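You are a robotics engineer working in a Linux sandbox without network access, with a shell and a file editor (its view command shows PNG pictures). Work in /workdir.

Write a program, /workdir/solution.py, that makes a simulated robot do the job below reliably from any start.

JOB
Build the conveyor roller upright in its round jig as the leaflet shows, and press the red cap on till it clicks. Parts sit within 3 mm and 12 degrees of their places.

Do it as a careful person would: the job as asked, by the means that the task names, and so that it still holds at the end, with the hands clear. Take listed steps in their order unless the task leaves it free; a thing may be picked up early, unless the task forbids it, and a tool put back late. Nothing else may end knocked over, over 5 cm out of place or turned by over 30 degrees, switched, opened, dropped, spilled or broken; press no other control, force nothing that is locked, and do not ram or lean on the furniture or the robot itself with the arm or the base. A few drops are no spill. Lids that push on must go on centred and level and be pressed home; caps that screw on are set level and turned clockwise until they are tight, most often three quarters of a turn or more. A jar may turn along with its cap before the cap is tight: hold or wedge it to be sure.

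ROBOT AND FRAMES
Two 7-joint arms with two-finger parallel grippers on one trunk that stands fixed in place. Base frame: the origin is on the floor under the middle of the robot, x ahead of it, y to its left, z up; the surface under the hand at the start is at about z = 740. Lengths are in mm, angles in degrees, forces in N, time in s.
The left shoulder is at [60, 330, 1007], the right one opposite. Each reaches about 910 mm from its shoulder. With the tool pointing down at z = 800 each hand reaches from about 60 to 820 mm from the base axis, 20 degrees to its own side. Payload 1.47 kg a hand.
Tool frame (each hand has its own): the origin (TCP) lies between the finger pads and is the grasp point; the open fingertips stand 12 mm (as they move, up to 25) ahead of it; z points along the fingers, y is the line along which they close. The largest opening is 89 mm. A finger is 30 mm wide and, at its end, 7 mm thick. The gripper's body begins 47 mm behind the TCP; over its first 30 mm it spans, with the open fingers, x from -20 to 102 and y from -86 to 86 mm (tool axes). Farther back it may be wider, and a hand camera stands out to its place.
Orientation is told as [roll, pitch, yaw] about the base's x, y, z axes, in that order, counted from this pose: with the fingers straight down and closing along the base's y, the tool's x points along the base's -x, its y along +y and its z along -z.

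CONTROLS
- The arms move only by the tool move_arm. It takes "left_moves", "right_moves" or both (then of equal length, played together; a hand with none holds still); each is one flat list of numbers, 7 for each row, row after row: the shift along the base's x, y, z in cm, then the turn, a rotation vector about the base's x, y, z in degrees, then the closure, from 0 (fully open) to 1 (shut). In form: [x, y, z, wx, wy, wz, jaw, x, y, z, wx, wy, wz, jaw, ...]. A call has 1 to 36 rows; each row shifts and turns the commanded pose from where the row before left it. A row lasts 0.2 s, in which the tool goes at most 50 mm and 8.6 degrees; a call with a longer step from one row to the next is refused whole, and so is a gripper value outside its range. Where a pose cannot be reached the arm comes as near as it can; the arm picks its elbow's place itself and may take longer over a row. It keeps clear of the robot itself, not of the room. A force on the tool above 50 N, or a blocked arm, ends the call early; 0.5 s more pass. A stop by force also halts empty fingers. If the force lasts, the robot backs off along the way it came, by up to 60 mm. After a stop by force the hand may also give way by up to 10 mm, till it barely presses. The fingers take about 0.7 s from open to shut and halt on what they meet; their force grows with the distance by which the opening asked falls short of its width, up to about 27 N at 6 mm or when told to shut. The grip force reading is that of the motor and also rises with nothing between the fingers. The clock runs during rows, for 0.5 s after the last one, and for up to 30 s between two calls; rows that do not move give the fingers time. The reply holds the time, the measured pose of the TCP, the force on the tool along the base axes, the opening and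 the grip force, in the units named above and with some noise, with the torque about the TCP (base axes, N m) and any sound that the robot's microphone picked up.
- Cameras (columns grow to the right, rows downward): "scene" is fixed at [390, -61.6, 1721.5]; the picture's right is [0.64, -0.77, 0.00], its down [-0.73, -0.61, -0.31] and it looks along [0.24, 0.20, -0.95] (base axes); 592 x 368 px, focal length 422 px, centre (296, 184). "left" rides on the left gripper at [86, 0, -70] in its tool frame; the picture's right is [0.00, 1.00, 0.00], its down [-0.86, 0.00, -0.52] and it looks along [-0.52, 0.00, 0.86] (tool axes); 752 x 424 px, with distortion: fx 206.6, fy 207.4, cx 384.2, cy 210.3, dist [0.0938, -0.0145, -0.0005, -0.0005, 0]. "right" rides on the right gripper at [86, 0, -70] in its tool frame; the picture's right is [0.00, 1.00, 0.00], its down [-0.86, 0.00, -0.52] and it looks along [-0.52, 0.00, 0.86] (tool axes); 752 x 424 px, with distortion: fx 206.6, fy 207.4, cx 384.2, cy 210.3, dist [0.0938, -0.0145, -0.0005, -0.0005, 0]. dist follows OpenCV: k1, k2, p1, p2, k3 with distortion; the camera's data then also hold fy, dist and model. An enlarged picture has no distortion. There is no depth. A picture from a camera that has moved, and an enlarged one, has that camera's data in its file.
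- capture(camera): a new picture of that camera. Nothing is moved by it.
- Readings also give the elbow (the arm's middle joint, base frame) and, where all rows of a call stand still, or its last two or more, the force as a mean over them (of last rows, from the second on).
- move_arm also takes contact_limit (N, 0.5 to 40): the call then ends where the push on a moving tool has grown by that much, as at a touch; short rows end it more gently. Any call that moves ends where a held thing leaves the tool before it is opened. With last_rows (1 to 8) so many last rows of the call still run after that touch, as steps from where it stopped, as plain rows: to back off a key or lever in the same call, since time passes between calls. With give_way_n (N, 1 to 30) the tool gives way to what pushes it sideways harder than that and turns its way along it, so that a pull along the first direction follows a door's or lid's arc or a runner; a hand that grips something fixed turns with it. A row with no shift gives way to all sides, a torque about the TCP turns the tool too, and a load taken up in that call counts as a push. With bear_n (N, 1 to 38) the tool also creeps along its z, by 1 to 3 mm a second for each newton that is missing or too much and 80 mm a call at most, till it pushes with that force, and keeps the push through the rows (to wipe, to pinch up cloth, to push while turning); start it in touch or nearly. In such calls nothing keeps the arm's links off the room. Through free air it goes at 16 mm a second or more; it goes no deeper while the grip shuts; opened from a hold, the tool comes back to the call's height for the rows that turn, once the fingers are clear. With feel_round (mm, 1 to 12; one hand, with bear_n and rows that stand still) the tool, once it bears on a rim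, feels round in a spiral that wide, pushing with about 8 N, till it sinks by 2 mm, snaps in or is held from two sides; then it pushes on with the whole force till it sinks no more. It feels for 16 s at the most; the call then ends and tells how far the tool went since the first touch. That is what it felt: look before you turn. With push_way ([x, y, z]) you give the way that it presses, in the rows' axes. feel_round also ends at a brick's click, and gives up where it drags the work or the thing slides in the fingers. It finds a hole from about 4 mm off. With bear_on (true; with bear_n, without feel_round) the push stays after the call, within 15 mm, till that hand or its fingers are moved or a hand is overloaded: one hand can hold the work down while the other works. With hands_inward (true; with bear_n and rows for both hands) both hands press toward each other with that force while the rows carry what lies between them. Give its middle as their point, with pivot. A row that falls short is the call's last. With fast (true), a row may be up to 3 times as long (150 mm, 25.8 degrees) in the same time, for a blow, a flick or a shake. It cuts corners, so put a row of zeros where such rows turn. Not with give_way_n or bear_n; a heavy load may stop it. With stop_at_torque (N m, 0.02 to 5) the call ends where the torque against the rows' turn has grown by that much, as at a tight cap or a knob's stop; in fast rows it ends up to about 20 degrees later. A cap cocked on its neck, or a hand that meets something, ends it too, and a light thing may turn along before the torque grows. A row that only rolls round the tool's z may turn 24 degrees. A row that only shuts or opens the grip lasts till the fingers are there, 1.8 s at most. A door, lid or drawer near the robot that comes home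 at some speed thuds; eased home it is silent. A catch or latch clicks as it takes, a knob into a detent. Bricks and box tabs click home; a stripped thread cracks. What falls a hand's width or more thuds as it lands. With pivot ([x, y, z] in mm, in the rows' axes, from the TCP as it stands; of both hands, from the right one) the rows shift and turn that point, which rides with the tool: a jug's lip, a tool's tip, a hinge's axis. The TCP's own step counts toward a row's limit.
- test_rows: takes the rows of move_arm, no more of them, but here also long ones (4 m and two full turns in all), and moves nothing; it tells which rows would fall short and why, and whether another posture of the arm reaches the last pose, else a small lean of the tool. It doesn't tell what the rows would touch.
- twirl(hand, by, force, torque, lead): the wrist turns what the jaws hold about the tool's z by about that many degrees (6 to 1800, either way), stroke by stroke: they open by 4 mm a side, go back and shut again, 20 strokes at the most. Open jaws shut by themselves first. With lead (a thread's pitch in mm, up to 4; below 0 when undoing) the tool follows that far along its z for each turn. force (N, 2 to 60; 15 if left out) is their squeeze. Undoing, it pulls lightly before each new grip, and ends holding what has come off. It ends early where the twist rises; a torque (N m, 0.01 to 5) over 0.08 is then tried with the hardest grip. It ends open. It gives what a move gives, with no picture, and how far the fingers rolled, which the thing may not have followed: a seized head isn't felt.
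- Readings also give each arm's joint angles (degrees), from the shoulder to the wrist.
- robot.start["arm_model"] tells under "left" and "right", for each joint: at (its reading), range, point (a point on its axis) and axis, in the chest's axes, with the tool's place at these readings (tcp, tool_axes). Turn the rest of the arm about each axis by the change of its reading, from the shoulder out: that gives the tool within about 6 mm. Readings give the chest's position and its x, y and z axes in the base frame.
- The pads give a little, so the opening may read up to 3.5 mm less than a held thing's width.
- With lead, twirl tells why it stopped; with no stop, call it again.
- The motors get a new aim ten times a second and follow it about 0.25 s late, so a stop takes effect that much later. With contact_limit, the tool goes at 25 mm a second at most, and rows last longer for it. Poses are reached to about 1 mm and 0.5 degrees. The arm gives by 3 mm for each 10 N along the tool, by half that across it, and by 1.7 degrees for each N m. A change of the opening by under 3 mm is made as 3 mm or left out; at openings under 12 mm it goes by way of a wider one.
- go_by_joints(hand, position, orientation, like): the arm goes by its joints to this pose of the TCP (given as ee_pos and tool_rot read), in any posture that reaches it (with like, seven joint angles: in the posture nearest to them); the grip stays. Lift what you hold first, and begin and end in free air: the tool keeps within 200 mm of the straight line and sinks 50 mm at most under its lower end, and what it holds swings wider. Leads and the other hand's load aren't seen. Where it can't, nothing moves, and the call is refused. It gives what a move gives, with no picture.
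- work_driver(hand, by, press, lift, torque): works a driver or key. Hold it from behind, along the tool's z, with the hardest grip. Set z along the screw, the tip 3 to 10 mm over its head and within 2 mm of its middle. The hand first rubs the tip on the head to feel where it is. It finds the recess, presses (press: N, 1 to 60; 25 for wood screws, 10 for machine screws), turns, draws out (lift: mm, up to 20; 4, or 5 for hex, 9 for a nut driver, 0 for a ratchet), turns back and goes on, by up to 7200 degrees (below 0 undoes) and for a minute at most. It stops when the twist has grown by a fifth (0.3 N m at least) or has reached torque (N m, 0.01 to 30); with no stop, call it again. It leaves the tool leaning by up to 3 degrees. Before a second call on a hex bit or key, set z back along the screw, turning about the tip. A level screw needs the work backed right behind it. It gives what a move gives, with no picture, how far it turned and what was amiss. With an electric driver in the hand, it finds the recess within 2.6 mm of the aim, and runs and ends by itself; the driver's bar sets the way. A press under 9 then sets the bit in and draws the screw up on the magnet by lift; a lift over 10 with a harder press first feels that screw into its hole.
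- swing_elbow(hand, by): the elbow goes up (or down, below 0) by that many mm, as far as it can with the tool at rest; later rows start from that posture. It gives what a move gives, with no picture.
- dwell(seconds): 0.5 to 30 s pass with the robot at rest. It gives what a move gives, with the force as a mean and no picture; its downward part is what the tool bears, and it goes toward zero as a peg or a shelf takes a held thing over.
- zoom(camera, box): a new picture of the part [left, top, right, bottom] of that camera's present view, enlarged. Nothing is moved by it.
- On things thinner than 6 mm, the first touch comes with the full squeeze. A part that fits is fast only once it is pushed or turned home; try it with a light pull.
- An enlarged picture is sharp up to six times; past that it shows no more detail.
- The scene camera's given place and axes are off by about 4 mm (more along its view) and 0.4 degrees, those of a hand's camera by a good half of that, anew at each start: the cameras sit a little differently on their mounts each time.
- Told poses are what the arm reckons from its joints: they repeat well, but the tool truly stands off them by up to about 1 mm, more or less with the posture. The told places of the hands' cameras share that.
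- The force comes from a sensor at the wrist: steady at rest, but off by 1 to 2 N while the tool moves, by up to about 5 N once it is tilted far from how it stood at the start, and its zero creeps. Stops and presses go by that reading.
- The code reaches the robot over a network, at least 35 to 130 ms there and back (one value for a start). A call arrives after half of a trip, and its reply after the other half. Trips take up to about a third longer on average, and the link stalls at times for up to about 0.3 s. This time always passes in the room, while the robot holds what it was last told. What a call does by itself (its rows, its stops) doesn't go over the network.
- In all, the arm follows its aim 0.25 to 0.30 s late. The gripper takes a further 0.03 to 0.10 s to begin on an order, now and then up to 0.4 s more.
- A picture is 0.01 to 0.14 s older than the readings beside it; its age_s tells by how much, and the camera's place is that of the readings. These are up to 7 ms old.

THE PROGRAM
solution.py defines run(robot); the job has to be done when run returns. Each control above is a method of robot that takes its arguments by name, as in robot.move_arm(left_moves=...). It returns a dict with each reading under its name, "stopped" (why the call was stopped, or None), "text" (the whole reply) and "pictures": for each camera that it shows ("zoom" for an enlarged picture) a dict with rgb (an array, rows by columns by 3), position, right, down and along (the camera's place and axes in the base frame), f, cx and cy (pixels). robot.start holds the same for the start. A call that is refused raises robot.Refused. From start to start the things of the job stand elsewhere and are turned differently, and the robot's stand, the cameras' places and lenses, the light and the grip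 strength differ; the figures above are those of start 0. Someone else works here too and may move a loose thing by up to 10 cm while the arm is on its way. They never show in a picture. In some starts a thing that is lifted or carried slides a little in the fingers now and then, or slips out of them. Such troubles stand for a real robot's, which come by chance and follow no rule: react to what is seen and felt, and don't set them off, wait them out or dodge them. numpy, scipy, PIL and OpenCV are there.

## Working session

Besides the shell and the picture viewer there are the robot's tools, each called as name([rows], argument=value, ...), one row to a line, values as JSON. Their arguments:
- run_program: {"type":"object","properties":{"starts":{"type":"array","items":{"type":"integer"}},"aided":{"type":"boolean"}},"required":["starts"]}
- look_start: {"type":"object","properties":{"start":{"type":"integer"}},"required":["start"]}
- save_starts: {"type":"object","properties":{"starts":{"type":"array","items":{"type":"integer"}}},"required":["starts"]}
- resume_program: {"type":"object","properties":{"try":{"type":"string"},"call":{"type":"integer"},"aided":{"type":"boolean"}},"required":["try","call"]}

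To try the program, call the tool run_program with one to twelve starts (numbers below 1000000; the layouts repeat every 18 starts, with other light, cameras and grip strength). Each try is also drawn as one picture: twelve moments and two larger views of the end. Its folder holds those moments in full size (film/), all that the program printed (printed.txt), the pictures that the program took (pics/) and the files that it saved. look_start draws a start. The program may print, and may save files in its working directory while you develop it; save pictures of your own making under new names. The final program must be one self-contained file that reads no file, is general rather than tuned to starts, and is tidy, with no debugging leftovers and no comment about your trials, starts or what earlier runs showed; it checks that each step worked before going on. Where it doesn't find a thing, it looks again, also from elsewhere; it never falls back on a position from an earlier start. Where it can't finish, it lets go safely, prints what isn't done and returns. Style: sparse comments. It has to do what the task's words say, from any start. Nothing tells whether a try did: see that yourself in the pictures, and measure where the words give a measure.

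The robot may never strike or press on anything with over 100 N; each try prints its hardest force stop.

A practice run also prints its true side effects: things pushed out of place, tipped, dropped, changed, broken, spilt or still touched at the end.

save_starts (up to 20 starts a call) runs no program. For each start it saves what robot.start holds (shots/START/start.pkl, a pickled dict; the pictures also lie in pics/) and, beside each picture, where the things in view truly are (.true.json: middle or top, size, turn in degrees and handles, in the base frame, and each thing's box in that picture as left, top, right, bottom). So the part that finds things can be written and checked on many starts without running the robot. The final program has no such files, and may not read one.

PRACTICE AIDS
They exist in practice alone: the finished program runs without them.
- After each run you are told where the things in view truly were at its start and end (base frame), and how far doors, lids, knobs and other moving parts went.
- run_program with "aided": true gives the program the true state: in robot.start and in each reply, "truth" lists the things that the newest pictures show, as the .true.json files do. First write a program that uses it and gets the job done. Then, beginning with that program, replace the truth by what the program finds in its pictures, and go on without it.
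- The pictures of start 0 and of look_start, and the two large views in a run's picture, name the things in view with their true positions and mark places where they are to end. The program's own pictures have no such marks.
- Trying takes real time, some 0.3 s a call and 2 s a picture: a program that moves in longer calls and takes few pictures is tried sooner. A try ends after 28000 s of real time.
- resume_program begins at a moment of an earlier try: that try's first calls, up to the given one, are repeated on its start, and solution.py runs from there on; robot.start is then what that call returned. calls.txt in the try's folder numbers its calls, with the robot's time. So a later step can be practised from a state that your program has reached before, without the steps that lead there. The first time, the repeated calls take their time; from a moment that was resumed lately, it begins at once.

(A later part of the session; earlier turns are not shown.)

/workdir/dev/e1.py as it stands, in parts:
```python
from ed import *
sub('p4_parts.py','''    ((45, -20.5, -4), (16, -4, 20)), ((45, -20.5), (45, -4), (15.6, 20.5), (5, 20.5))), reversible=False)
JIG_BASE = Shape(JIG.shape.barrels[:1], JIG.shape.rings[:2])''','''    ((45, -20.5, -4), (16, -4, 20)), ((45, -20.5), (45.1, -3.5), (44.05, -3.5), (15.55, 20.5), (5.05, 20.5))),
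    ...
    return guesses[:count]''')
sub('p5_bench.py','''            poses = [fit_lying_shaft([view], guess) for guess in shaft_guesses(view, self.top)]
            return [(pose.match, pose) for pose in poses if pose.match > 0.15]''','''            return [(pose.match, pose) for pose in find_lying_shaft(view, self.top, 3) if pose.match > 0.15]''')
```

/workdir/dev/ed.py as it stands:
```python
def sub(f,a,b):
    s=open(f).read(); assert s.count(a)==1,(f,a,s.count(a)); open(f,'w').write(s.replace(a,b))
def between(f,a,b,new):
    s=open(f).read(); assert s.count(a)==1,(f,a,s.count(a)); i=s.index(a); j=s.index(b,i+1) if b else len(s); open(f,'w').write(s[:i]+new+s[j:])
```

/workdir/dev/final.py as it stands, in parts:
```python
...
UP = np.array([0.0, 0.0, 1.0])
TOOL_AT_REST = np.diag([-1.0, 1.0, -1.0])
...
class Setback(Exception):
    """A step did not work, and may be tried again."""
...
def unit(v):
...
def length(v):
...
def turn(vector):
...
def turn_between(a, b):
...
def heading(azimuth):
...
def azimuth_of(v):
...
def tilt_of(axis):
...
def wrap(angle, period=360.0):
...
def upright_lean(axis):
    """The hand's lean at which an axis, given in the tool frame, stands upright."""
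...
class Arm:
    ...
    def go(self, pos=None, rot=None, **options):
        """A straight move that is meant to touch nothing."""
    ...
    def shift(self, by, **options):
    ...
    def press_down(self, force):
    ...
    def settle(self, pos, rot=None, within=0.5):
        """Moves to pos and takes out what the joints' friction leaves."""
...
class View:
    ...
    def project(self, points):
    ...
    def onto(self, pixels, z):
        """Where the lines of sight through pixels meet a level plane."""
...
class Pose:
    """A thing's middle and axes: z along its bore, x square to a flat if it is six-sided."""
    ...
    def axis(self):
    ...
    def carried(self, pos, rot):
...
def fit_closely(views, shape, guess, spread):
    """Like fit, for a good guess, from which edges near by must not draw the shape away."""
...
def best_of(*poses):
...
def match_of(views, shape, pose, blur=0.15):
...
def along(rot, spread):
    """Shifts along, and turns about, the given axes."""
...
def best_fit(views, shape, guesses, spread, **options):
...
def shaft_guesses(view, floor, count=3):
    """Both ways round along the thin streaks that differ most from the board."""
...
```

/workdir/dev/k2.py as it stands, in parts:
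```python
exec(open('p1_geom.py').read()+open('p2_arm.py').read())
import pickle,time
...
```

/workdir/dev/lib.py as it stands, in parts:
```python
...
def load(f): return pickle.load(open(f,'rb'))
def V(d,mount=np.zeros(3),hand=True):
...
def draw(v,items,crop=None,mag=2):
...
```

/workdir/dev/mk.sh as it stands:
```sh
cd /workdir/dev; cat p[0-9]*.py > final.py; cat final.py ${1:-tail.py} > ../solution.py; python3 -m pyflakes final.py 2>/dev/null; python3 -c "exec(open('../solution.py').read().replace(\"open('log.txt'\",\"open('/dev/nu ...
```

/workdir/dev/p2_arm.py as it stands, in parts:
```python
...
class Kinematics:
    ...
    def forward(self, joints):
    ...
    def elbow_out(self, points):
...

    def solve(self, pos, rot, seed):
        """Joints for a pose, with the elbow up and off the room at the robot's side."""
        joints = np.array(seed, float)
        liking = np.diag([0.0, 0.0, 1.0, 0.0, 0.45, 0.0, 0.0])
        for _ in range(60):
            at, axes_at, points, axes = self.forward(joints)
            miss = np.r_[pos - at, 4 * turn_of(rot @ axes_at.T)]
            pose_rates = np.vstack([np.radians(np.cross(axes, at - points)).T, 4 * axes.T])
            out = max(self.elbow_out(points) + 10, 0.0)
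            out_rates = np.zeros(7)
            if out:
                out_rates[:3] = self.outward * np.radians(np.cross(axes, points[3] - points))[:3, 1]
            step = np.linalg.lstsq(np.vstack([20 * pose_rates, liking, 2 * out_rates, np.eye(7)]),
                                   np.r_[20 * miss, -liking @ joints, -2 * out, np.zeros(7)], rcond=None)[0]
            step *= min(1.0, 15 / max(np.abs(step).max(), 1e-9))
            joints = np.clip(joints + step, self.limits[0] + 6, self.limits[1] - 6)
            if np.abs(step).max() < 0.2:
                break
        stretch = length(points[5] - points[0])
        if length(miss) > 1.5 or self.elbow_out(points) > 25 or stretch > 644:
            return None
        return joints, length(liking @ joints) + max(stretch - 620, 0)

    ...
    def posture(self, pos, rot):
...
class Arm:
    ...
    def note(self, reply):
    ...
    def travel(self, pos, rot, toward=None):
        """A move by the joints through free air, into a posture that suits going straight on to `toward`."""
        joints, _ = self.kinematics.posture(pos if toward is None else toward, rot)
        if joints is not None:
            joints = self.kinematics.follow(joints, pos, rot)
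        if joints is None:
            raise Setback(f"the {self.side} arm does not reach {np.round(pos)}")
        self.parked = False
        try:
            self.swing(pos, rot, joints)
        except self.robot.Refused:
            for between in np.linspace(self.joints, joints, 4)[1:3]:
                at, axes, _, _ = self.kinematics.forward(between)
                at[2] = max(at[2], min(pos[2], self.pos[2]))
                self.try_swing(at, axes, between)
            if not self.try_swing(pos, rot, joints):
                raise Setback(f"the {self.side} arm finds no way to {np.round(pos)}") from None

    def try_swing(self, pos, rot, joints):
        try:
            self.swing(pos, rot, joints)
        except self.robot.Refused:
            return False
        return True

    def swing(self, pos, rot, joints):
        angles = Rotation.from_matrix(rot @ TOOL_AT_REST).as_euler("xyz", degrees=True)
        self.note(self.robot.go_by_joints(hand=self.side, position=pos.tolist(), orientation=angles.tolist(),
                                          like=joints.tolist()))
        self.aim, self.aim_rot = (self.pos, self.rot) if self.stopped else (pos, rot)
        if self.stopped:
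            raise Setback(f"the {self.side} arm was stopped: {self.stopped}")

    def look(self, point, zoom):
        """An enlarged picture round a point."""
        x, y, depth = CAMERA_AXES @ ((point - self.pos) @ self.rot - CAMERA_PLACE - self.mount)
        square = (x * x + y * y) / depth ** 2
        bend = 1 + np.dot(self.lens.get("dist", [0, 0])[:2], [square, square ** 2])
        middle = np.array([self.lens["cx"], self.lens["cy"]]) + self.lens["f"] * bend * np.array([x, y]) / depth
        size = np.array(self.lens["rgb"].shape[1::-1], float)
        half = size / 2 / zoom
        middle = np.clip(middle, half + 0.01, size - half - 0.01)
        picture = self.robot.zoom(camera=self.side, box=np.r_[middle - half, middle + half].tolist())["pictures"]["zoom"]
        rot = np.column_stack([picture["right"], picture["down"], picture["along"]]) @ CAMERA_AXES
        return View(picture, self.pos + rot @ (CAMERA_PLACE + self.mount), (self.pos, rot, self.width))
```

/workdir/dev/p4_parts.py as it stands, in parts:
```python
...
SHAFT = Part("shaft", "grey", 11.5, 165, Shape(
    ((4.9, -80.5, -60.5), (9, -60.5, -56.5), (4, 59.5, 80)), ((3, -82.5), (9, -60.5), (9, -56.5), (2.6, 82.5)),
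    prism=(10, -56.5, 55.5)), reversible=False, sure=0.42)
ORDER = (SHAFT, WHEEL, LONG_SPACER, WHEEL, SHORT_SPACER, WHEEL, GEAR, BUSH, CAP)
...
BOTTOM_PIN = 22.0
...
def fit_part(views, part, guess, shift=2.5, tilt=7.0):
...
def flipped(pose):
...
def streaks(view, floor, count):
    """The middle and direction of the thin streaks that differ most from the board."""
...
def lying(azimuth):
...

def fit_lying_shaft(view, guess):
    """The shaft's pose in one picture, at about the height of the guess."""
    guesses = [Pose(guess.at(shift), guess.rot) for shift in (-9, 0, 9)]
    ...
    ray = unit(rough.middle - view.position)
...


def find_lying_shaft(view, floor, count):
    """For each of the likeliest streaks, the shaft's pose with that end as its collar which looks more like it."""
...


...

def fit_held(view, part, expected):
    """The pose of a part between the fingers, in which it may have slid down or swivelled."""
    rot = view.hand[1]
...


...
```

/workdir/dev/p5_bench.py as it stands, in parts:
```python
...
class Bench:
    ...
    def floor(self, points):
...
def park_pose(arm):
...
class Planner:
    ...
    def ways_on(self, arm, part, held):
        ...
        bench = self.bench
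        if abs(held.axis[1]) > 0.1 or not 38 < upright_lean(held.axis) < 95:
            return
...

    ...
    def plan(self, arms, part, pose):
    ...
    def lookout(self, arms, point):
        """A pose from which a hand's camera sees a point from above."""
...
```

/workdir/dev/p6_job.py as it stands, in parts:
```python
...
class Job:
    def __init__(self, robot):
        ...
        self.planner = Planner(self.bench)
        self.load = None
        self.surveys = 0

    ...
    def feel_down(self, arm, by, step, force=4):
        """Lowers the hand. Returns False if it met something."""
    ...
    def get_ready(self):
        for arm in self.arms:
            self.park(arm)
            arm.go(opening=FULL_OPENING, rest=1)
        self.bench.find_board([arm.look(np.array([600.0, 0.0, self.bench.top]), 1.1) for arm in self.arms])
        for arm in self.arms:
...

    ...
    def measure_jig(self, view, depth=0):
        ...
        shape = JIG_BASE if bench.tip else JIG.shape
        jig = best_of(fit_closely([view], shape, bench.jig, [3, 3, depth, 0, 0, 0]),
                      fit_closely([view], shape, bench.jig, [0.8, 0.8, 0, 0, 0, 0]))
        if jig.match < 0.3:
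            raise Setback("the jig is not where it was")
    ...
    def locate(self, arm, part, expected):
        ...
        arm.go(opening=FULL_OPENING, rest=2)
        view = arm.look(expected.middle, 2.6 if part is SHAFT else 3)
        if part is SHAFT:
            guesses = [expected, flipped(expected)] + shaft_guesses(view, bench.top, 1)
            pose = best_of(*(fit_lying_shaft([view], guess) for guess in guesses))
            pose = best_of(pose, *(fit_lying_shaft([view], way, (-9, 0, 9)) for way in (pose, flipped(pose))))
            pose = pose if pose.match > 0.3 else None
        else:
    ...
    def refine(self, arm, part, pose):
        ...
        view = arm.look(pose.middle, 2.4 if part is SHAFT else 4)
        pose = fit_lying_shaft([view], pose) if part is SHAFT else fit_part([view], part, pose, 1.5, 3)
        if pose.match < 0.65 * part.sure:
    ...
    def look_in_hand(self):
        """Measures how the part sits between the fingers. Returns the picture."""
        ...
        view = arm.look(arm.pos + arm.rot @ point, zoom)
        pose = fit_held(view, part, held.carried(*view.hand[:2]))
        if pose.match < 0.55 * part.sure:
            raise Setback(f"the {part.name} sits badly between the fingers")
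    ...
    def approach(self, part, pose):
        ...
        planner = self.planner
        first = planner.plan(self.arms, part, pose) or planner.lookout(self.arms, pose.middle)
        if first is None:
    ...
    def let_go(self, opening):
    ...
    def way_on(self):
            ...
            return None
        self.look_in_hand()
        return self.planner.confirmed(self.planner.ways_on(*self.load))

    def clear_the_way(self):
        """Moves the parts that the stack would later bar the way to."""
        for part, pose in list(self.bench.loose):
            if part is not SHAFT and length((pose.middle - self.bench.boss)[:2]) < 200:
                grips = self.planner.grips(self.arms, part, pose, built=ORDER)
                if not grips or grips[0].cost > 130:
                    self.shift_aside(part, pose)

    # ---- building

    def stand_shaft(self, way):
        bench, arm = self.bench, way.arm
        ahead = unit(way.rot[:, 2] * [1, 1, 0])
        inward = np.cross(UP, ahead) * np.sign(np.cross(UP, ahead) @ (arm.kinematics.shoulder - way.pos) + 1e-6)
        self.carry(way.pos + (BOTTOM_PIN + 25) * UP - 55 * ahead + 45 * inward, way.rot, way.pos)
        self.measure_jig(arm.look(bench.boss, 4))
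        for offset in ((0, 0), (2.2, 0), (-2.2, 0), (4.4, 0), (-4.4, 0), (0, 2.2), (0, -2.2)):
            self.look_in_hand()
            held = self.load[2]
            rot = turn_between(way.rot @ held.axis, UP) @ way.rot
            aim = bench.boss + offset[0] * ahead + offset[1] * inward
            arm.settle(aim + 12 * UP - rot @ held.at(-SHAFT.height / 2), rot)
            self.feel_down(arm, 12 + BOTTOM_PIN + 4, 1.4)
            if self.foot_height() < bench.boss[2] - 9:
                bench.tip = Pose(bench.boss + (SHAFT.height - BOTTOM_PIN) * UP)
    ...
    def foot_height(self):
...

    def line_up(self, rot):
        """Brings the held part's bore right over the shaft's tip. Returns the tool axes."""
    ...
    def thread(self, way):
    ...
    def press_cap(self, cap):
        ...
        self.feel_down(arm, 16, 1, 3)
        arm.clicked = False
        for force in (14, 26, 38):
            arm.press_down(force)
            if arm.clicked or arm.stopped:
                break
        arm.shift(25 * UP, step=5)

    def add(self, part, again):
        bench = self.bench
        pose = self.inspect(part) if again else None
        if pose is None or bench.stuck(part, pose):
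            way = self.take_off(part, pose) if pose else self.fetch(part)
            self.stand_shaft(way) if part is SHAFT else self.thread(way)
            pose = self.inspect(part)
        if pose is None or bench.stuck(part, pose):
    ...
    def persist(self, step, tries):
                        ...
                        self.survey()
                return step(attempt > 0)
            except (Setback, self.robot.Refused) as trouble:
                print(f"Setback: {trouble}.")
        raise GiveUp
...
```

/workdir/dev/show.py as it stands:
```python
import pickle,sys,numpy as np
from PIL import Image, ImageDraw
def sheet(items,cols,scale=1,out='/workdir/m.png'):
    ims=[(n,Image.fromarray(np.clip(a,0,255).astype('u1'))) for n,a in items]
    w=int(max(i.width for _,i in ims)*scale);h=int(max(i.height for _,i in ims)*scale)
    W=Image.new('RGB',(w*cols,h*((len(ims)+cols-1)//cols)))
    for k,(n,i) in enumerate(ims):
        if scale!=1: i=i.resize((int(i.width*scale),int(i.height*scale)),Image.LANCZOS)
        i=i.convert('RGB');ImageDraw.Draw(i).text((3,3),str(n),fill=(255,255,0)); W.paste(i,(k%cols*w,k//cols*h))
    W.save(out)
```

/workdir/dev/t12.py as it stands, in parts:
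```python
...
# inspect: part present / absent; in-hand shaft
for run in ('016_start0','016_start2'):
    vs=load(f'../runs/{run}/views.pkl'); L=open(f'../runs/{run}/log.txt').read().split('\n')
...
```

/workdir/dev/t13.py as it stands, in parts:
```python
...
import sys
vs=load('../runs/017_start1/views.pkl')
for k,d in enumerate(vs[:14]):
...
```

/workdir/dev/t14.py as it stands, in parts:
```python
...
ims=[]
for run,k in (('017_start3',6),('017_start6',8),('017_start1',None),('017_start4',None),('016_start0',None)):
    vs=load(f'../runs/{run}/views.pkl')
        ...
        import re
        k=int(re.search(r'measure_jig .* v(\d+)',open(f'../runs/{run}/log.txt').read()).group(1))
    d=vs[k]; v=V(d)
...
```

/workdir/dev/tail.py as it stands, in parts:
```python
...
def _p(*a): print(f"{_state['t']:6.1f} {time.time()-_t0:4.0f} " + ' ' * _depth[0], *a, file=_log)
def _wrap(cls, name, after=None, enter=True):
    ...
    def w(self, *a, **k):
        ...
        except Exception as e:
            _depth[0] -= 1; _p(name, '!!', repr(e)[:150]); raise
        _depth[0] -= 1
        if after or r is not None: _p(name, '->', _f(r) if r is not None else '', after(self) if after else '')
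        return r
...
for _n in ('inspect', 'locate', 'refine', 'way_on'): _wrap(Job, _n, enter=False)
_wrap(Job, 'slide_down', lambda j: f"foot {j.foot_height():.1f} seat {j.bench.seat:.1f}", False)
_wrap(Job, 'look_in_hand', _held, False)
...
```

```bash
cd /workdir/dev; cat > e2.py <<'E'
from ed import *
between('p4_parts.py','def find_lying_shaft(','def fit_held(','''def right_way_round(views, poses):
    """That pose of the shaft with which its collar and pins suit the pictures best."""
    return max(poses, key=lambda pose: match_of(views, replace(SHAFT.shape, prism=()), pose, 0.3))


def find_lying_shaft(view, floor, count):
    return [right_way_round([view], [fit_lying_shaft(view, Pose(point, lying(azimuth + way))) for way in (0, 180)])
            for point, azimuth in streaks(view, floor, count)]


def triangulate_shaft(above, near, pose):
    """The shaft's pose from two pictures: it may lie in its cradle, on the board or across something."""
    views, ray, poses = [above, near], unit(above.position - pose.middle), []
    for way in (pose, flipped(pose)):
        guesses = [Pose(way.middle + rise * ray, turn(tilt * np.cross(UP, way.axis)) @ way.rot)
                   for rise in range(-16, 25, 2) for tilt in range(-16, 17, 2)]
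        guesses.sort(key=lambda guess: abs(guess.axis[2]) / 4 - match_of(views, SHAFT.shape, guess, 0.8))
        rolled = [Pose(guess.middle, guess.rot @ turn(UP * roll)) for guess in guesses[:6:5] for roll in (0, 20, 40)]
        poses.append(best_fit(views, SHAFT.shape, rolled, along(way.rot, [1.5, 1, 2, 0.7, 1, 5]), blurs=(0.7, 0.3, 0.1)))
    return right_way_round(views, poses)


''')
sub('p6_job.py','''        self.load = None
        self.surveys = 0''','''        self.load = self.overview = None
        self.surveys = 0''')
sub('p6_job.py','''        view = arm.look(expected.middle, 2.6 if part is SHAFT else 3)
        if part is SHAFT:
            guesses = [expected, flipped(expected)] + shaft_guesses(view, bench.top, 1)
            pose = best_of(*(fit_lying_shaft([view], guess) for guess in guesses))
            pose = best_of(pose, *(fit_lying_shaft([view], way, (-9, 0, 9)) for way in (pose, flipped(pose))))
            pose = pose if pose.match > 0.3 else None''','''        self.overview = view = arm.look(expected.middle, 2.6 if part is SHAFT else 3)
        if part is SHAFT:
            pose = right_way_round([view], [fit_lying_shaft(view, way) for way in (expected, flipped(expected))])
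            pose = best_of(pose, *find_lying_shaft(view, bench.top, 2))
            pose = pose if pose.match > 0.28 else None''')
sub('p6_job.py','''fit_lying_shaft([view], pose) if part is SHAFT else''','''triangulate_shaft(self.overview, view, pose) if part is SHAFT else''')
sub('p6_job.py','''        first = planner.plan(self.arms, part, pose) or planner.lookout(self.arms, pose.middle)''','''        first = part is not SHAFT and planner.plan(self.arms, part, pose) or planner.lookout(self.arms, pose.middle)''')
between('p6_job.py','''        jig = best_of(fit_closely([view], shape, bench.jig, [3, 3, depth''','''        if jig.match < 0.3''','''        jig = best_of(*(fit_closely([view], shape, bench.jig, [aside, aside, depth, 0, 0, 0]) for aside in (3, 0.8)))
''')
sub('p5_bench.py','''        if abs(held.axis[1]) > 0.1 or not 38 < upright_lean(held.axis) < 95:''','''        if part is not ORDER[len(bench.built)] or abs(held.axis[1]) > 0.1 or not 38 < upright_lean(held.axis) < 95:''')
sub('p2_arm.py','''        self.parked = False
        try:
            self.swing(pos, rot, joints)
        except self.robot.Refused:
            for between in np.linspace(self.joints, joints, 4)[1:3]:
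                at, axes, _, _ = self.kinematics.forward(between)
                at[2] = max(at[2], min(pos[2], self.pos[2]))
                self.try_swing(at, axes, between)
            if not self.try_swing(pos, rot, joints):
                raise Setback(f"the {self.side} arm finds no way to {np.round(pos)}") from None
''','''        self.parked = False
        rolled = np.where([1, 0, 1, 0, 1, 0, 1], joints, self.joints)
        if self.kinematics.bulge(self.joints, joints) > max(85, self.kinematics.bulge(self.joints, rolled, joints) + 5):
            self.swing_by(rolled, pos)
        if not self.try_swing(pos, rot, joints):
            for between in np.linspace(self.joints, joints, 4)[1:3]:
                self.swing_by(between, pos)
            if not self.try_swing(pos, rot, joints):
                raise Setback(f"the {self.side} arm finds no way to {np.round(pos)}")

    def swing_by(self, joints, goal):
        at, axes, _, _ = self.kinematics.forward(joints)
        at[2] = max(at[2], min(goal[2], self.pos[2]))
        self.try_swing(at, axes, joints)
''')
between('p2_arm.py','    def try_swing(','    def look(','''    def try_swing(self, pos, rot, joints):
        angles = Rotation.from_matrix(rot @ TOOL_AT_REST).as_euler("xyz", degrees=True)
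        try:
            self.note(self.robot.go_by_joints(hand=self.side, position=pos.tolist(), orientation=angles.tolist(),
                                              like=joints.tolist()))
        except self.robot.Refused:
            return False
        self.aim, self.aim_rot = (self.pos, self.rot) if self.stopped else (pos, rot)
        if self.stopped:
            raise Setback(f"the {self.side} arm was stopped: {self.stopped}")
        return True

''')
sub('p2_arm.py','''    def solve(self, pos, rot, seed):''','''    def bulge(self, *postures):
        """How far out the elbow gets on a way through the postures."""
        return max(self.elbow_out(self.forward(joints)[2])
                   for a, b in zip(postures, postures[1:]) for joints in np.linspace(a, b, 7))

    def solve(self, pos, rot, seed):''')
E
python3 e2.py; cat > t20.py <<'E'
from lib import *
class R: pass
for s in range(8):
    r=R(); r.start=load(f'../shots/{s}/start.pkl')
    for side in('left','right'):
        a=Arm(r,side); k=a.kinematics
        j,c=k.posture(*park_pose(a)); ro=np.where([1,0,1,0,1,0,1],j,a.joints)
        print(s,side,round(k.bulge(a.joints,a.joints)),round(k.bulge(a.joints,j)),round(k.bulge(a.joints,ro,j)),k.forward(ro)[0].round(),end=' | ')
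    print()
for run,ka,kn,c,az in (('017_start3',22,23,(568,102,753),-90),('017_start3',22,29,(568,102,753),-90),('017_start3',5,8,(600,-11,767),-90),('017_start6',20,25,(619,-104,753),80),('017_start4',18,23,(642,274,753),-50),('017_start1',18,29,(667,175,753),50),('017_start6',7,10,(550,-11,767),-90)):
    vs=load(f'../runs/{run}/views.pkl'); A,N=V(vs[ka]),V(vs[kn])
    p=best_of(*find_lying_shaft(A,746,2))
    for q in (p,flipped(p)):
        t0=time.time(); q=triangulate_shaft(A,N,q)
        print(run,ka,kn,q.middle-c,f'az{wrap(azimuth_of(q.axis)-az):.1f} tilt{tilt_of(q.axis):.1f} m{q.match:.2f} {time.time()-t0:.1f}s')
E
python3 t20.py
```

```text
0 left 110 133 110 [ 427.  255. 1095.] | 0 right -21 21 -7 [ 522. -244. 1010.] | 
1 left 14 62 14 [ 479.  248. 1049.] | 1 right 138 159 138 [ 382. -257. 1138.] | 
2 left 101 102 101 [ 361.  263. 1095.] | 2 right -15 26 -7 [ 507. -243. 1054.] | 
3 left 90 101 90 [ 395.  258. 1094.] | 3 right 30 69 30 [ 447. -250. 1089.] | 
4 left 16 56 16 [ 473.  249. 1052.] | 4 right 91 141 91 [ 443. -254. 1074.] | 
5 left 94 133 94 [ 464.  251. 1086.] | 5 right -31 -9 -7 [ 592. -234. 1004.] | 
6 left 57 123 57 [ 492.  247. 1071.] | 6 right 98 146 98 [ 430. -251. 1128.] | 
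7 left 55 67 55 [ 410.  256. 1086.] | 7 right 74 133 74 [ 456. -251. 1081.] | 
017_start3 22 23 [-2.06  0.4   2.56] az0.4 tilt84.5 m0.46 4.5s
017_start3 22 23 [-2.06  0.4   2.56] az0.4 tilt84.5 m0.46 4.4s
017_start3 22 29 [-2.1   0.33  2.9 ] az0.4 tilt84.4 m0.45 4.5s
017_start3 22 29 [-2.1   0.33  2.9 ] az0.4 tilt84.4 m0.45 4.4s
017_start3 5 8 [ 0.07  2.76 -2.1 ] az-0.0 tilt89.7 m0.41 4.6s
017_start3 5 8 [ 0.07  2.76 -2.1 ] az-0.0 tilt89.7 m0.41 4.1s
017_start6 20 25 [-2.2   3.12  7.2 ] az-0.1 tilt90.3 m0.37 4.0s
017_start6 20 25 [-2.2   3.12  7.2 ] az-0.1 tilt90.3 m0.37 3.6s
017_start4 18 23 [ 1.06 -2.71  5.19] az-0.0 tilt90.5 m0.39 4.4s
017_start4 18 23 [ 1.06 -2.71  5.19] az-0.0 tilt90.5 m0.39 4.3s
017_start1 18 29 [-0.2 -2.8  4.6] az0.1 tilt95.6 m0.44 4.5s
017_start1 18 29 [-0.2 -2.8  4.6] az0.1 tilt95.6 m0.44 4.4s
017_start6 7 10 [ 0.09 -0.16 -0.24] az-0.1 tilt90.2 m0.46 4.2s
017_start6 7 10 [ 0.09 -0.16 -0.24] az-0.1 tilt90.2 m0.46 3.9s
```

```bash
cd /workdir/dev; cat > e3.py <<'E'
from ed import *
between('p4_parts.py','def fit_lying_shaft(','def right_way_round(','''def fit_lying_shaft(views, guess):
    """The shaft's pose at the height and slope of the guess."""
    guesses = [Pose(guess.at(shift), guess.rot) for shift in (-9, 0, 9)]
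    rough = best_fit(views, SHAFT.shape, guesses, along(guess.rot, [0, 2, 4, 1.5, 0, 0]), blurs=(2, 1.2, 0.6, 0.3))
    return fit_closely(views, SHAFT.shape, rough, along(rough.rot, [0.3, 1.5, 1.5, 0.5, 0.1, 2]))


''')
sub('p4_parts.py','fit_lying_shaft(view, Pose(point','fit_lying_shaft([view], Pose(point')
between('p4_parts.py','def triangulate_shaft(','def fit_held(','''def triangulate_shaft(above, near, pose, floor):
    """The shaft's pose from two pictures: it may lie in its cradle, on the board or across something."""
    views, pixel = [above, near], above.project(pose.middle)

    def guesses(rests):
        return [Pose(above.onto(pixel, floor + height), turn(slope * heading(azimuth + 90)) @ lying(azimuth))
                for height, slope in rests for azimuth in azimuth_of(pose.axis) + np.array([0, 180])]

    level = right_way_round(views, [fit_lying_shaft(views, guess) for guess in guesses([(21, 0), (7, 2)])])
    rests = [(height, slope) for height in range(9, 36, 2) for slope in range(-20, 21, 2) if height > 4 + abs(slope)]
    others = sorted(guesses(rests), key=lambda guess: -match_of(views, SHAFT.shape, guess, 0.8))[:12:4]
    propped = best_fit(views, SHAFT.shape, others, [1.5, 1.5, 1.5, 1, 1, 1], blurs=(0.7, 0.3, 0.1))
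    return propped if propped.match > level.match + 0.12 else level


''')
sub('p6_job.py','fit_lying_shaft(view, way)','fit_lying_shaft([view], way)')
sub('p6_job.py','''        pose = triangulate_shaft(self.overview, view, pose) if part is SHAFT else fit_part([view], part, pose, 1.5, 3)
''','''        if part is SHAFT:
            pose = triangulate_shaft(self.overview, view, pose, self.bench.floor(pose.middle))
        else:
            pose = fit_part([view], part, pose, 1.5, 3)
''')
E
python3 e3.py; cat > t20.py <<'E'
from lib import *
ims=[]
for run,ka,kn,c,az in (('017_start3',22,23,(568,102,753),-90),('017_start3',22,29,(568,102,753),-90),('017_start3',5,8,(600,-11,767),-90),('017_start6',20,25,(619,-104,753),80),('017_start4',18,23,(642,274,753),-50),('017_start1',18,29,(667,175,753),50),('017_start6',7,10,(550,-11,767),-90)):
    vs=load(f'../runs/{run}/views.pkl'); A,N=V(vs[ka]),V(vs[kn])
    p=best_of(*find_lying_shaft(A,746,2))
    t0=time.time(); q=triangulate_shaft(A,N,p,746)
    print(run,ka,kn,f'{p.match:.2f}',q.middle-c,f'az{wrap(azimuth_of(q.axis)-az):.1f} tilt{tilt_of(q.axis):.1f} m{q.match:.2f} {time.time()-t0:.1f}s')
    ims.append((f'{run} {kn}',draw(N,[(SHAFT.shape,q)],None,1)[:,226:526]))
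sheet(ims,4,1)
E
python3 t20.py
```

```text
017_start3 22 23 0.35 [-0.08 -0.05 -0.12] az-0.0 tilt91.8 m0.46 5.8s
017_start3 22 29 0.35 [ 0.07 -0.08 -0.12] az-0.0 tilt91.8 m0.44 6.4s
017_start3 5 8 0.35 [ 0.02 -0.07 -0.37] az-0.0 tilt90.0 m0.40 6.1s
017_start6 20 25 0.37 [-1.2  -0.49  0.37] az-0.2 tilt92.0 m0.37 5.0s
017_start4 18 23 0.31 [ 0.6  -0.11  0.04] az0.2 tilt92.0 m0.38 5.5s
017_start1 18 29 0.24 [-0.75 -0.53  0.  ] az179.8 tilt92.0 m0.35 5.8s
017_start6 7 10 0.34 [ 0.09 -0.4   0.08] az-0.1 tilt90.0 m0.47 5.9s
```

```bash
cd /workdir/dev; cat > t21.py <<'E'
from lib import *
ends=replace(SHAFT.shape,prism=())
vs=load(f'../runs/017_start1/views.pkl'); A,N=V(vs[18]),V(vs[29])
ims=[]
for az in (50,230):
    g=Pose(np.array([667,175,753.]),turn(2*heading(az+90))@lying(az))
    q=fit_lying_shaft([A,N],g); print(az,q.middle,q.match,[round(match_of([v],ends,q,.3),2) for v in (A,N)],match_of([A,N],ends,q,.3))
    ims+=[('n',draw(N,[(SHAFT.shape,q)],None,1)[:,226:526]),('a',cv2.resize(draw(A,[(SHAFT.shape,q)],100,3),(300,300)))]
# in hand
for run in ('017_start1','017_start3','017_start4','017_start6','016_start0','016_start2'):
    vs=load(f'../runs/{run}/views.pkl')
    import re
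    m=re.search(r'look_in_hand -> view(\d+) held \[(.*?)\] lean (\S+)',open(f'../runs/{run}/log.txt').read())
    v=V(vs[int(m.group(1))]); l=np.radians(float(m.group(3))); ax=np.array([np.sin(l),0,-np.cos(l)])
    h=Pose(np.array(eval(m.group(2))),np.column_stack([np.cross([0,1,0],ax),[0,1,0],ax])@turn(UP*30),1.0).carried(*v.hand[:2])
    a,b=fit_held(v,SHAFT,h),fit_held(v,SHAFT,flipped(h))
    print(run,round(a.match,2),round(b.match,2),round(match_of([v],ends,a,.3),2),round(match_of([v],ends,b,.3),2))
ims.append(('h',draw(v,[(SHAFT.shape,a)],None,1)[:,226:526]))
sheet([(n,cv2.copyMakeBorder(i,0,424-i.shape[0],0,0,0)) for n,i in ims],5,1)
E
python3 t21.py
```

```text
50 [665.81 173.97 753.01] 0.3693624818594788 [0.06, 0.17] 0.07423005981709505
230 [666.26 174.48 753.01] 0.34862295495620504 [0.07, 0.12] 0.08374407531547126
017_start1 0.35 0.22 0.26 0.08
017_start3 0.37 0.27 0.38 0.14
017_start4 0.35 0.24 0.27 0.12
017_start6 0.35 0.21 0.31 0.06
016_start0 0.36 0.23 0.35 0.21
016_start2 0.37 0.17 0.33 0.11
```

```bash
cd /workdir/dev; cat > e4.py <<'E'
from ed import *
sub('p4_parts.py','key=lambda pose: match_of(views, replace(SHAFT.shape, prism=()), pose, 0.3))','key=lambda pose: pose.match + match_of(views, replace(SHAFT.shape, prism=()), pose, 0.3))')
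sub('p6_job.py','''        pose = fit_held(view, part, held.carried(*view.hand[:2]))
''','''        expected = held.carried(*view.hand[:2])
        pose = fit_held(view, part, expected)
        if part is SHAFT:
            pose = right_way_round([view], [pose, fit_held(view, part, replace(flipped(expected), match=0.0))])
''')
between('p6_job.py','''        for offset in ((0, 0), (2.2, 0)''','''    def line_up(''','''        self.look_in_hand()
        for offset in ((0, 0), (2.2, 0), (-2.2, 0), (4.4, 0), (-4.4, 0), (0, 2.2), (0, -2.2)):
            held = self.load[2]
            if not 38 < upright_lean(held.axis) < 100:
                break
            rot = turn_between(way.rot @ held.axis, UP) @ way.rot
            aim = bench.boss + offset[0] * ahead + offset[1] * inward
            arm.settle(aim + 12 * UP - rot @ held.at(-SHAFT.height / 2), rot)
            self.feel_down(arm, 12 + BOTTOM_PIN + 4, 1.4)
            self.look_in_hand()
            off = self.foot() - bench.boss
            if off[2] < -BOTTOM_PIN / 2 and length(off[:2]) < 9:
                bench.tip = Pose(bench.boss + (SHAFT.height - BOTTOM_PIN) * UP)
                self.let_go(way.opening + 10)
                arm.go(arm.aim - 45 * ahead, step=15)
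                return
            arm.go(arm.aim + (10 - off[2]) * UP, step=10, rest=2)
        raise Setback("the shaft does not go into the jig")

    def foot(self):
        """The middle of the held part's lower end."""
        arm, part, held = self.load
        return held.carried(arm.pos, arm.rot).at(-part.height / 2)

''')
s=open('p6_job.py').read().replace('self.foot_height()','self.foot()[2]'); open('p6_job.py','w').write(s)
sub('tail.py','j.foot_height()','j.foot()[2]')
sub('p6_job.py','''        arm.clicked = False
        for force in (14, 26, 38):
            arm.press_down(force)
            if arm.clicked or arm.stopped:
                break
        arm.shift(25 * UP, step=5)
''','''        for force in (14, 26, 38):
            arm.press_down(force)
            if self.clicked():
                break
        arm.shift(25 * UP, step=5)
        if not self.clicked():
            raise Setback("the cap has not clicked")

    def clicked(self):
        return any(arm.clicked for arm in self.arms)
''')
sub('p6_job.py','''            self.stand_shaft(way) if part is SHAFT else self.thread(way)
''','''            for arm in self.arms:
                arm.clicked = False
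            self.stand_shaft(way) if part is SHAFT else self.thread(way)
''')
sub('p6_job.py','''                return step(attempt > 0)
            except (Setback, self.robot.Refused) as trouble:''','''                return step(attempt > 0)
            except Exception as trouble:''')
sub('p6_job.py','''                step()
            except (Setback, self.robot.Refused) as trouble:''','''                step()
            except Exception as trouble:''')
sub('tail.py','''_depth[0] -= 1; _p(name, '!!', repr(e)[:150]); raise''','''_depth[0] -= 1
            if not getattr(e, 'told', 0): _p(name, '!!', repr(e)[:150], '' if isinstance(e, Setback) else 'BUG ' + traceback.format_exc())
            e.told = 1; raise''')
E
python3 e4.py; sh mk.sh
```

```text
(no output)
```

run_program(starts=[1,3,4,6], aided=true)

```text
start 1: the program ran to its end; ended at 387 s after 192 calls; force stops 0; side effects: none; picture: runs/018_start1/film.png
truly, at the start (base frame, mm): round roller jig middle [639.0, -45.0, 766.0], turned 152.0 degrees; six-sided roller shaft middle [550.0, -11.0, 767.0], turned -91.0 degrees; black conveyor wheel middle [550.0, 131.0, 753.0], turned -56.0 degrees; long white spacer middle [669.0, 67.0, 764.0], turned -69.0 degrees; black conveyor wheel middle [754.0, -117.0, 753.0], turned 164.0 degrees; short blue spacer middle [462.0, -164.0, 751.0], turned 98.0 degrees; black conveyor wheel middle [583.0, 238.0, 753.0], turned 104.0 degrees; orange drive gear middle [573.0, -178.0, 754.0], turned 97.0 degrees; yellow bearing bush middle [469.0, -238.0, 751.0], turned -107.0 degrees; red retaining cap middle [477.0, 49.0, 753.0], turned 65.0 degrees; roller kit board middle [625.0, -10.0, 754.0], turned -90.0 degrees
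truly, at the end (base frame, mm): round roller jig middle [639.0, -45.0, 766.0], turned 152.0 degrees; six-sided roller shaft middle [634.0, -37.0, 869.0], turned -30.0 degrees; black conveyor wheel middle [550.0, 131.0, 753.0], turned -56.0 degrees; long white spacer middle [669.0, 67.0, 764.0], turned -69.0 degrees; black conveyor wheel middle [754.0, -117.0, 753.0], turned 164.0 degrees; short blue spacer middle [462.0, -164.0, 751.0], turned 98.0 degrees; black conveyor wheel middle [583.0, 238.0, 753.0], turned 104.0 degrees; orange drive gear middle [573.0, -178.0, 754.0], turned 97.0 degrees; yellow bearing bush middle [469.0, -238.0, 751.0], turned -107.0 degrees; red retaining cap middle [477.0, 49.0, 753.0], turned 65.0 degrees; plate cassette middle [90.0, 610.0, 979.0], turned -90.0 degrees
Setback: the jig is not where it was.
Setback: the shaft is not where it was seen.
Setback: the jig is not where it was.
Setback: the jig is not where it was.
Setback: the jig is not where it was.
Setback: the jig is not where it was.
Setback: the jig is not where it was.
Setback: the jig is not where it was.
Setback: the jig is not where it was.
Setback: the jig is not where it was.
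Not done: shaft, black wheel, white spacer, black wheel, blue spacer, black wheel, orange gear, yellow bush, red cap.

start 3: the program ran to its end; ended at 937 s after 538 calls; force stops 0; side effects: none; picture: runs/018_start3/film.png
truly, at the start (base frame, mm): round roller jig middle [698.0, 46.0, 766.0], turned -179.0 degrees; six-sided roller shaft middle [600.0, -11.0, 767.0], turned -94.0 degrees; black conveyor wheel middle [654.0, 166.0, 753.0], turned 178.0 degrees; long white spacer middle [701.0, -33.0, 764.0], turned 54.0 degrees; black conveyor wheel middle [564.0, 247.0, 753.0], turned -144.0 degrees; short blue spacer middle [792.0, -255.0, 757.0], turned 101.0 degrees; black conveyor wheel middle [687.0, 290.0, 753.0], turned 142.0 degrees; orange drive gear middle [570.0, -207.0, 754.0], turned -12.0 degrees; yellow bearing bush middle [577.0, -309.0, 753.0], turned 37.0 degrees; red retaining cap middle [781.0, -130.0, 753.0], turned 57.0 degrees
truly, at the end (base frame, mm): round roller jig middle [698.0, 46.0, 766.0], turned -179.0 degrees; six-sided roller shaft middle [698.0, 46.0, 847.0], turned -30.0 degrees; black conveyor wheel middle [698.0, 46.0, 798.0], turned 146.0 degrees; long white spacer middle [699.0, 46.0, 823.0], turned 55.0 degrees; black conveyor wheel middle [699.0, 46.0, 848.0], turned -150.0 degrees; short blue spacer middle [699.0, 46.0, 866.0], turned 122.0 degrees; black conveyor wheel middle [699.0, 46.0, 884.0], turned 32.0 degrees; orange drive gear middle [698.0, 46.0, 899.0], turned 23.0 degrees; yellow bearing bush middle [698.0, 46.0, 914.0], turned 69.0 degrees; red retaining cap middle [698.0, 46.0, 929.0], turned 69.0 degrees
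Setback: the shaft does not go into the jig.
Setback: the shaft is not in its place.
Setback: the left hand was stopped: stopped in row 4 (left hand): the held thing left the tool; the commanded pose is now the measured one.

start 4: the program ran to its end; ended at 1023 s after 569 calls; force stops 0; side effects: none; picture: runs/018_start4/film.png
truly, at the start (base frame, mm): round roller jig middle [649.0, -244.0, 766.0], turned -118.0 degrees; six-sided roller shaft middle [650.0, 39.0, 767.0], turned -35.0 degrees; black conveyor wheel middle [579.0, 78.0, 753.0], turned -10.0 degrees; long white spacer middle [795.0, -255.0, 764.0], turned 76.0 degrees; black conveyor wheel middle [740.0, 222.0, 753.0], turned -56.0 degrees; short blue spacer middle [598.0, -20.0, 757.0], turned -30.0 degrees; black conveyor wheel middle [567.0, 198.0, 751.0], turned 160.0 degrees; orange drive gear middle [599.0, -120.0, 754.0], turned 80.0 degrees; yellow bearing bush middle [842.0, -195.0, 753.0], turned -17.0 degrees; red retaining cap middle [718.0, 71.0, 753.0], turned 30.0 degrees; roller kit board middle [725.0, 40.0, 754.0], turned -90.0 degrees
truly, at the end (base frame, mm): round roller jig middle [649.0, -244.0, 766.0], turned -118.0 degrees; six-sided roller shaft middle [649.0, -244.0, 847.0], turned -38.0 degrees; black conveyor wheel middle [649.0, -244.0, 798.0], turned -37.0 degrees; long white spacer middle [649.0, -244.0, 823.0], turned 56.0 degrees; black conveyor wheel middle [649.0, -244.0, 884.0], turned -99.0 degrees; short blue spacer middle [649.0, -244.0, 866.0], turned -50.0 degrees; black conveyor wheel middle [649.0, -244.0, 848.0], turned 144.0 degrees; orange drive gear middle [649.0, -244.0, 899.0], turned 80.0 degrees; yellow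 bearing bush middle [649.0, -244.0, 914.0], turned 23.0 degrees; red retaining cap middle [649.0, -244.0, 929.0], turned 10.0 degrees
Setback: the shaft does not go into the jig.
Setback: the jig is not where it was.
Setback: the shaft does not go into the jig.

start 6: the program ran to its end; ended at 1943 s after 1113 calls; force stops 0; side effects: none; picture: runs/018_start6/film.png
truly, at the start (base frame, mm): round roller jig middle [664.0, 53.0, 766.0], turned -66.0 degrees; six-sided roller shaft middle [550.0, -11.0, 767.0], turned -100.0 degrees; black conveyor wheel middle [673.0, 177.0, 753.0], turned -7.0 degrees; long white spacer middle [718.0, -93.0, 764.0], turned 88.0 degrees; black conveyor wheel middle [550.0, 259.0, 753.0], turned 7.0 degrees; short blue spacer middle [639.0, -179.0, 757.0], turned 113.0 degrees; black conveyor wheel middle [493.0, -44.0, 753.0], turned -140.0 degrees; orange drive gear middle [478.0, -228.0, 754.0], turned 116.0 degrees; yellow bearing bush middle [495.0, -168.0, 753.0], turned 83.0 degrees; red retaining cap middle [577.0, -223.0, 753.0], turned 162.0 degrees; roller kit board middle [625.0, -10.0, 754.0], turned -90.0 degrees
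truly, at the end (base frame, mm): round roller jig middle [664.0, 53.0, 766.0], turned -66.0 degrees; six-sided roller shaft middle [664.0, 53.0, 847.0], turned -20.0 degrees; black conveyor wheel middle [664.0, 53.0, 798.0], turned -23.0 degrees; long white spacer middle [664.0, 53.0, 823.0], turned 99.0 degrees; black conveyor wheel middle [664.0, 53.0, 884.0], turned -21.0 degrees; short blue spacer middle [664.0, 53.0, 866.0], turned 134.0 degrees; black conveyor wheel middle [664.0, 53.0, 848.0], turned -140.0 degrees; orange drive gear middle [664.0, 53.0, 899.0], turned 163.0 degrees; yellow bearing bush middle [664.0, 53.0, 914.0], turned 93.0 degrees; red retaining cap middle [644.0, -77.0, 754.0], turned 20.0 degrees
Setback: the right hand was stopped: stopped in row 6 (right hand): the held thing left the tool; the commanded pose is now the measured one.
Setback: the red cap is no longer under the hand.
Setback: the right hand was stopped: stopped in row 6 (right hand): the held thing left the tool; the commanded pose is now the measured one.
Setback: the red cap cannot be held the right way.
Setback: the red cap cannot be held the right way.
Setback: the red cap is no longer under the hand.
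Setback: the red cap cannot be held the right way.
Setback: the red cap cannot be held the right way.
Setback: the red cap cannot be held the right way.
Setback: the red cap cannot be held the right way.
Not done: red cap.
```

```bash
cd /workdir/dev; grep -v $'^\t' ../runs/018_start1/log.txt | grep -v -E ' (come_over|plan) ' | sed 's/Pose//; s/  */ /g' | cut -c1-150 | sed -n 3,32p; echo; grep -v $'^\t' ../runs/018_start4/log.txt | grep -v -E ' (come_over|plan) ' | sed 's/Pose//; s/  */ /g' | cut -c1-150 | sed -n 3,62p
```

```text
 29.8 26 survey
 53.5 46 measure_jig -> ([637.1, -46.9, 781.6] tilt 0.0@0 spin 0.0 m 0.38) v6
 53.5 69 take_stock -> board [475.1, -353.1] [767.3, 332.0] 761.1
 53.5 70 add shaft False
 53.5 70 approach shaft ([548.2, -11.2, 775.2] tilt 90.0@89 spin 0.6 m 0.32)
 76.2 91 locate -> ([549.4, -12.4, 774.9] tilt 90.0@-90 spin 25.7 m 0.34) 
 84.8 97 approach -> [([549.4, -12.4, 774.9] tilt 90.0@-90 spin 25.7 m 0.34), Reach(left [549.0, -16.0, 791.0] az 270 lean -22 cost 69)] 
 84.8 97 pick shaft ([549.4, -12.4, 774.9] tilt 90.0@-90 spin 25.7 m 0.34) Reach(left [549.0, -16.0, 791.0] az 270 lean -22 cost 69)
 87.5 105 refine -> ([549.2, -11.3, 768.0] tilt 91.8@-90 spin 18.3 m 0.38) 
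 106.4 120 pick -> ([549.2, -11.3, 768.0] tilt 91.8@-90 spin 18.3 m 0.38) 
 106.4 123 look_in_hand -> view9 held [4.2, 0.1, 21.6] lean 67.6 roll 0.0 m 0.52 w 11.5
 106.4 123 way_on -> Reach(left [618.0, -36.0, 867.0] az 330 lean 68 cost 5) 
 106.4 123 stand_shaft Reach(left [618.0, -36.0, 867.0] az 330 lean 68 cost 5)
 112.3 130 measure_jig -> ([634.1, -37.4, 781.6] tilt 0.0@0 spin 0.0 m 0.31) v10
 112.3 132 look_in_hand -> view11 held [4.1, 0.1, 21.7] lean 67.6 roll 0.0 m 0.51 w 11.5
 126.4 149 look_in_hand -> view12 held [4.2, 0.0, 22.4] lean 67.6 roll 0.0 m 0.47 w 11.5
 136.8 162 measure_jig -> ([629.3, -39.5, 781.6] tilt 0.0@0 spin 0.0 m 0.48) v13
 141.8 167 measure_jig !! Setback('the jig is not where it was') 
 141.8 167 free_hands
 141.8 167 survey
 151.0 188 take_stock -> board [478.5, -350.7] [768.7, 329.3] 761.1
 151.0 188 add shaft True
 166.9 199 measure_jig -> ([636.0, -44.6, 781.6] tilt 0.0@0 spin 0.0 m 0.30) v17
 171.3 203 measure_jig -> ([636.8, -44.2, 781.6] tilt 0.0@0 spin 0.0 m 0.32) v18
 171.3 204 approach shaft ([485.6, 239.0, 775.1] tilt 90.0@-89 spin 0.7 m 0.45)
 177.6 213 locate !! Setback('the shaft is not where it was seen') 
 177.6 213 free_hands
 177.6 213 survey
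 193.7 227 measure_jig !! Setback('the jig is not where it was') 
 193.7 227 free_hands

 30.4 27 survey
 53.4 47 measure_jig -> ([649.1, -243.7, 766.5] tilt 0.0@0 spin 0.0 m 0.80) v6
 53.4 67 take_stock -> board [574.6, -308.1] [875.9, 389.3] 746.0
 53.4 67 add shaft False
 53.4 67 approach shaft ([649.6, 43.8, 760.0] tilt 90.0@-90 spin 59.2 m 0.33)
 74.2 88 locate -> ([650.9, 40.2, 760.0] tilt 90.0@-90 spin 59.7 m 0.32) 
 82.7 93 approach -> [([650.9, 40.2, 760.0] tilt 90.0@-90 spin 59.7 m 0.32), Reach(left [651.0, 40.0, 775.0] az 270 lean -12 cost 108)] 
 82.7 93 pick shaft ([650.9, 40.2, 760.0] tilt 90.0@-90 spin 59.7 m 0.32) Reach(left [651.0, 40.0, 775.0] az 270 lean -12 cost 108)
 85.3 101 refine -> ([650.1, 39.0, 766.9] tilt 90.0@-90 spin 4.5 m 0.37) 
 102.6 116 pick -> ([650.1, 39.0, 766.9] tilt 90.0@-90 spin 4.5 m 0.37) 
 102.6 118 look_in_hand -> view9 held [2.9, 0.0, 15.5] lean 76.9 roll 0.0 m 0.54 w 11.2
 102.6 118 way_on -> Reach(left [637.0, -234.0, 848.0] az 320 lean 77 cost 11) 
 102.6 118 stand_shaft Reach(left [637.0, -234.0, 848.0] az 320 lean 77 cost 11)
 108.5 125 measure_jig -> ([649.7, -244.8, 766.5] tilt 0.0@0 spin 0.0 m 0.32) v10
 108.5 128 look_in_hand -> view11 held [2.7, -0.0, 15.0] lean 77.8 roll 0.0 m 0.49 w 11.2
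 115.4 138 look_in_hand -> view12 held [2.7, 0.0, 15.2] lean 77.8 roll 0.0 m 0.47 w 11.2
 123.0 151 look_in_hand -> view13 held [2.6, 0.0, 15.3] lean 77.8 roll 0.0 m 0.44 w 11.2
 131.4 165 look_in_hand -> view14 held [2.6, 0.0, 15.4] lean 77.8 roll 0.0 m 0.47 w 11.2
 142.2 180 look_in_hand -> view15 held [2.6, 0.0, 15.6] lean 77.8 roll 0.0 m 0.44 w 11.2
 149.3 193 look_in_hand -> view16 held [2.6, -0.0, 15.3] lean 77.8 roll 0.0 m 0.46 w 11.2
 156.4 205 look_in_hand -> view17 held [2.6, 0.0, 15.4] lean 77.8 roll 0.0 m 0.46 w 11.2
 163.2 216 look_in_hand -> view18 held [2.6, -0.0, 15.4] lean 77.8 roll 0.0 m 0.46 w 11.2
 166.1 221 stand_shaft !! Setback('the shaft does not go into the jig') 
 166.1 221 free_hands
 166.1 221 put_aside
 166.1 221 way_down -> Reach(left [670.0, 152.0, 775.0] az 360 lean -12 cost 37) 
 182.3 240 put_aside -> ([670.5, 151.6, 751.7] tilt 90.0@-0 spin 0.0 m 0.46) 
 182.3 240 survey
 193.4 265 take_stock -> board [575.2, -308.4] [875.6, 389.3] 746.0
 193.4 265 add shaft True
 212.8 279 measure_jig -> ([649.3, -243.5, 766.5] tilt 0.0@0 spin 0.0 m 0.80) v21
 217.4 284 measure_jig -> ([649.6, -244.1, 766.5] tilt 0.0@0 spin 0.0 m 0.78) v22
 217.4 284 approach shaft ([670.6, 143.5, 759.8] tilt 90.0@-1 spin 28.5 m 0.41)
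 224.3 295 locate -> ([671.8, 151.8, 760.0] tilt 90.0@-1 spin 29.3 m 0.36) 
 231.8 300 approach -> [([671.8, 151.8, 760.0] tilt 90.0@-1 spin 29.3 m 0.36), Reach(left [670.0, 152.0, 773.0] az 359 lean -4 cost 62)] 
 231.8 300 pick shaft ([671.8, 151.8, 760.0] tilt 90.0@-1 spin 29.3 m 0.36) Reach(left [670.0, 152.0, 773.0] az 359 lean -4 cost 62)
 234.4 310 refine -> ([670.6, 152.1, 752.9] tilt 91.8@-1 spin 41.3 m 0.44) 
 254.4 329 pick -> ([670.6, 152.1, 752.9] tilt 91.8@-1 spin 41.3 m 0.44) 
 254.4 332 look_in_hand -> view25 held [3.0, 0.0, 20.4] lean 87.8 roll -0.0 m 0.50 w 11.6
 254.4 332 way_on -> Reach(left [634.0, -231.0, 845.0] az 320 lean 88 cost 14) 
 254.4 332 stand_shaft Reach(left [634.0, -231.0, 845.0] az 320 lean 88 cost 14)
 260.3 339 measure_jig !! Setback('the jig is not where it was') 
 260.3 339 free_hands
 260.3 339 put_aside
 260.3 339 way_down -> Reach(left [644.0, 279.0, 773.0] az 300 lean -2 cost 54) 
 277.6 357 put_aside -> ([645.7, 276.2, 751.8] tilt 90.0@-60 spin 0.0 m 0.50) 
 277.6 357 survey
 286.6 377 take_stock -> board [574.7, -308.7] [876.0, 389.1] 746.1
 286.6 377 add shaft True
 302.0 389 measure_jig -> ([649.2, -243.7, 766.6] tilt 0.0@0 spin 0.0 m 0.79) v29
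 306.6 393 measure_jig -> ([649.3, -244.1, 766.6] tilt 0.0@0 spin 0.0 m 0.78) v30
 306.6 394 approach shaft ([651.8, 253.8, 760.1] tilt 90.0@121 spin 30.3 m 0.29)
 313.6 405 locate -> ([644.7, 273.7, 759.9] tilt 90.0@-60 spin 31.1 m 0.36) 
 321.2 410 approach -> [([644.7, 273.7, 759.9] tilt 90.0@-60 spin 31.1 m 0.36), Reach(left [647.0, 270.0, 776.0] az 300 lean -22 cost 68)] 
 321.2 410 pick shaft ([644.7, 273.7, 759.9] tilt 90.0@-60 spin 31.1 m 0.36) Reach(left [647.0, 270.0, 776.0] az 300 lean -22 cost 68)
 323.8 419 refine -> ([645.7, 275.9, 752.8] tilt 92.0@-60 spin 34.0 m 0.42) 
 343.5 438 pick -> ([645.7, 275.9, 752.8] tilt 92.0@-60 spin 34.0 m 0.42) 
 343.5 441 look_in_hand -> view33 held [4.6, -0.0, 24.1] lean 70.2 roll -0.0 m 0.51 w 11.6
 343.5 441 way_on -> Reach(left [631.0, -229.0, 852.0] az 320 lean 70 cost 13) 
 343.5 441 stand_shaft Reach(left [631.0, -229.0, 852.0] az 320 lean 70 cost 13)
```

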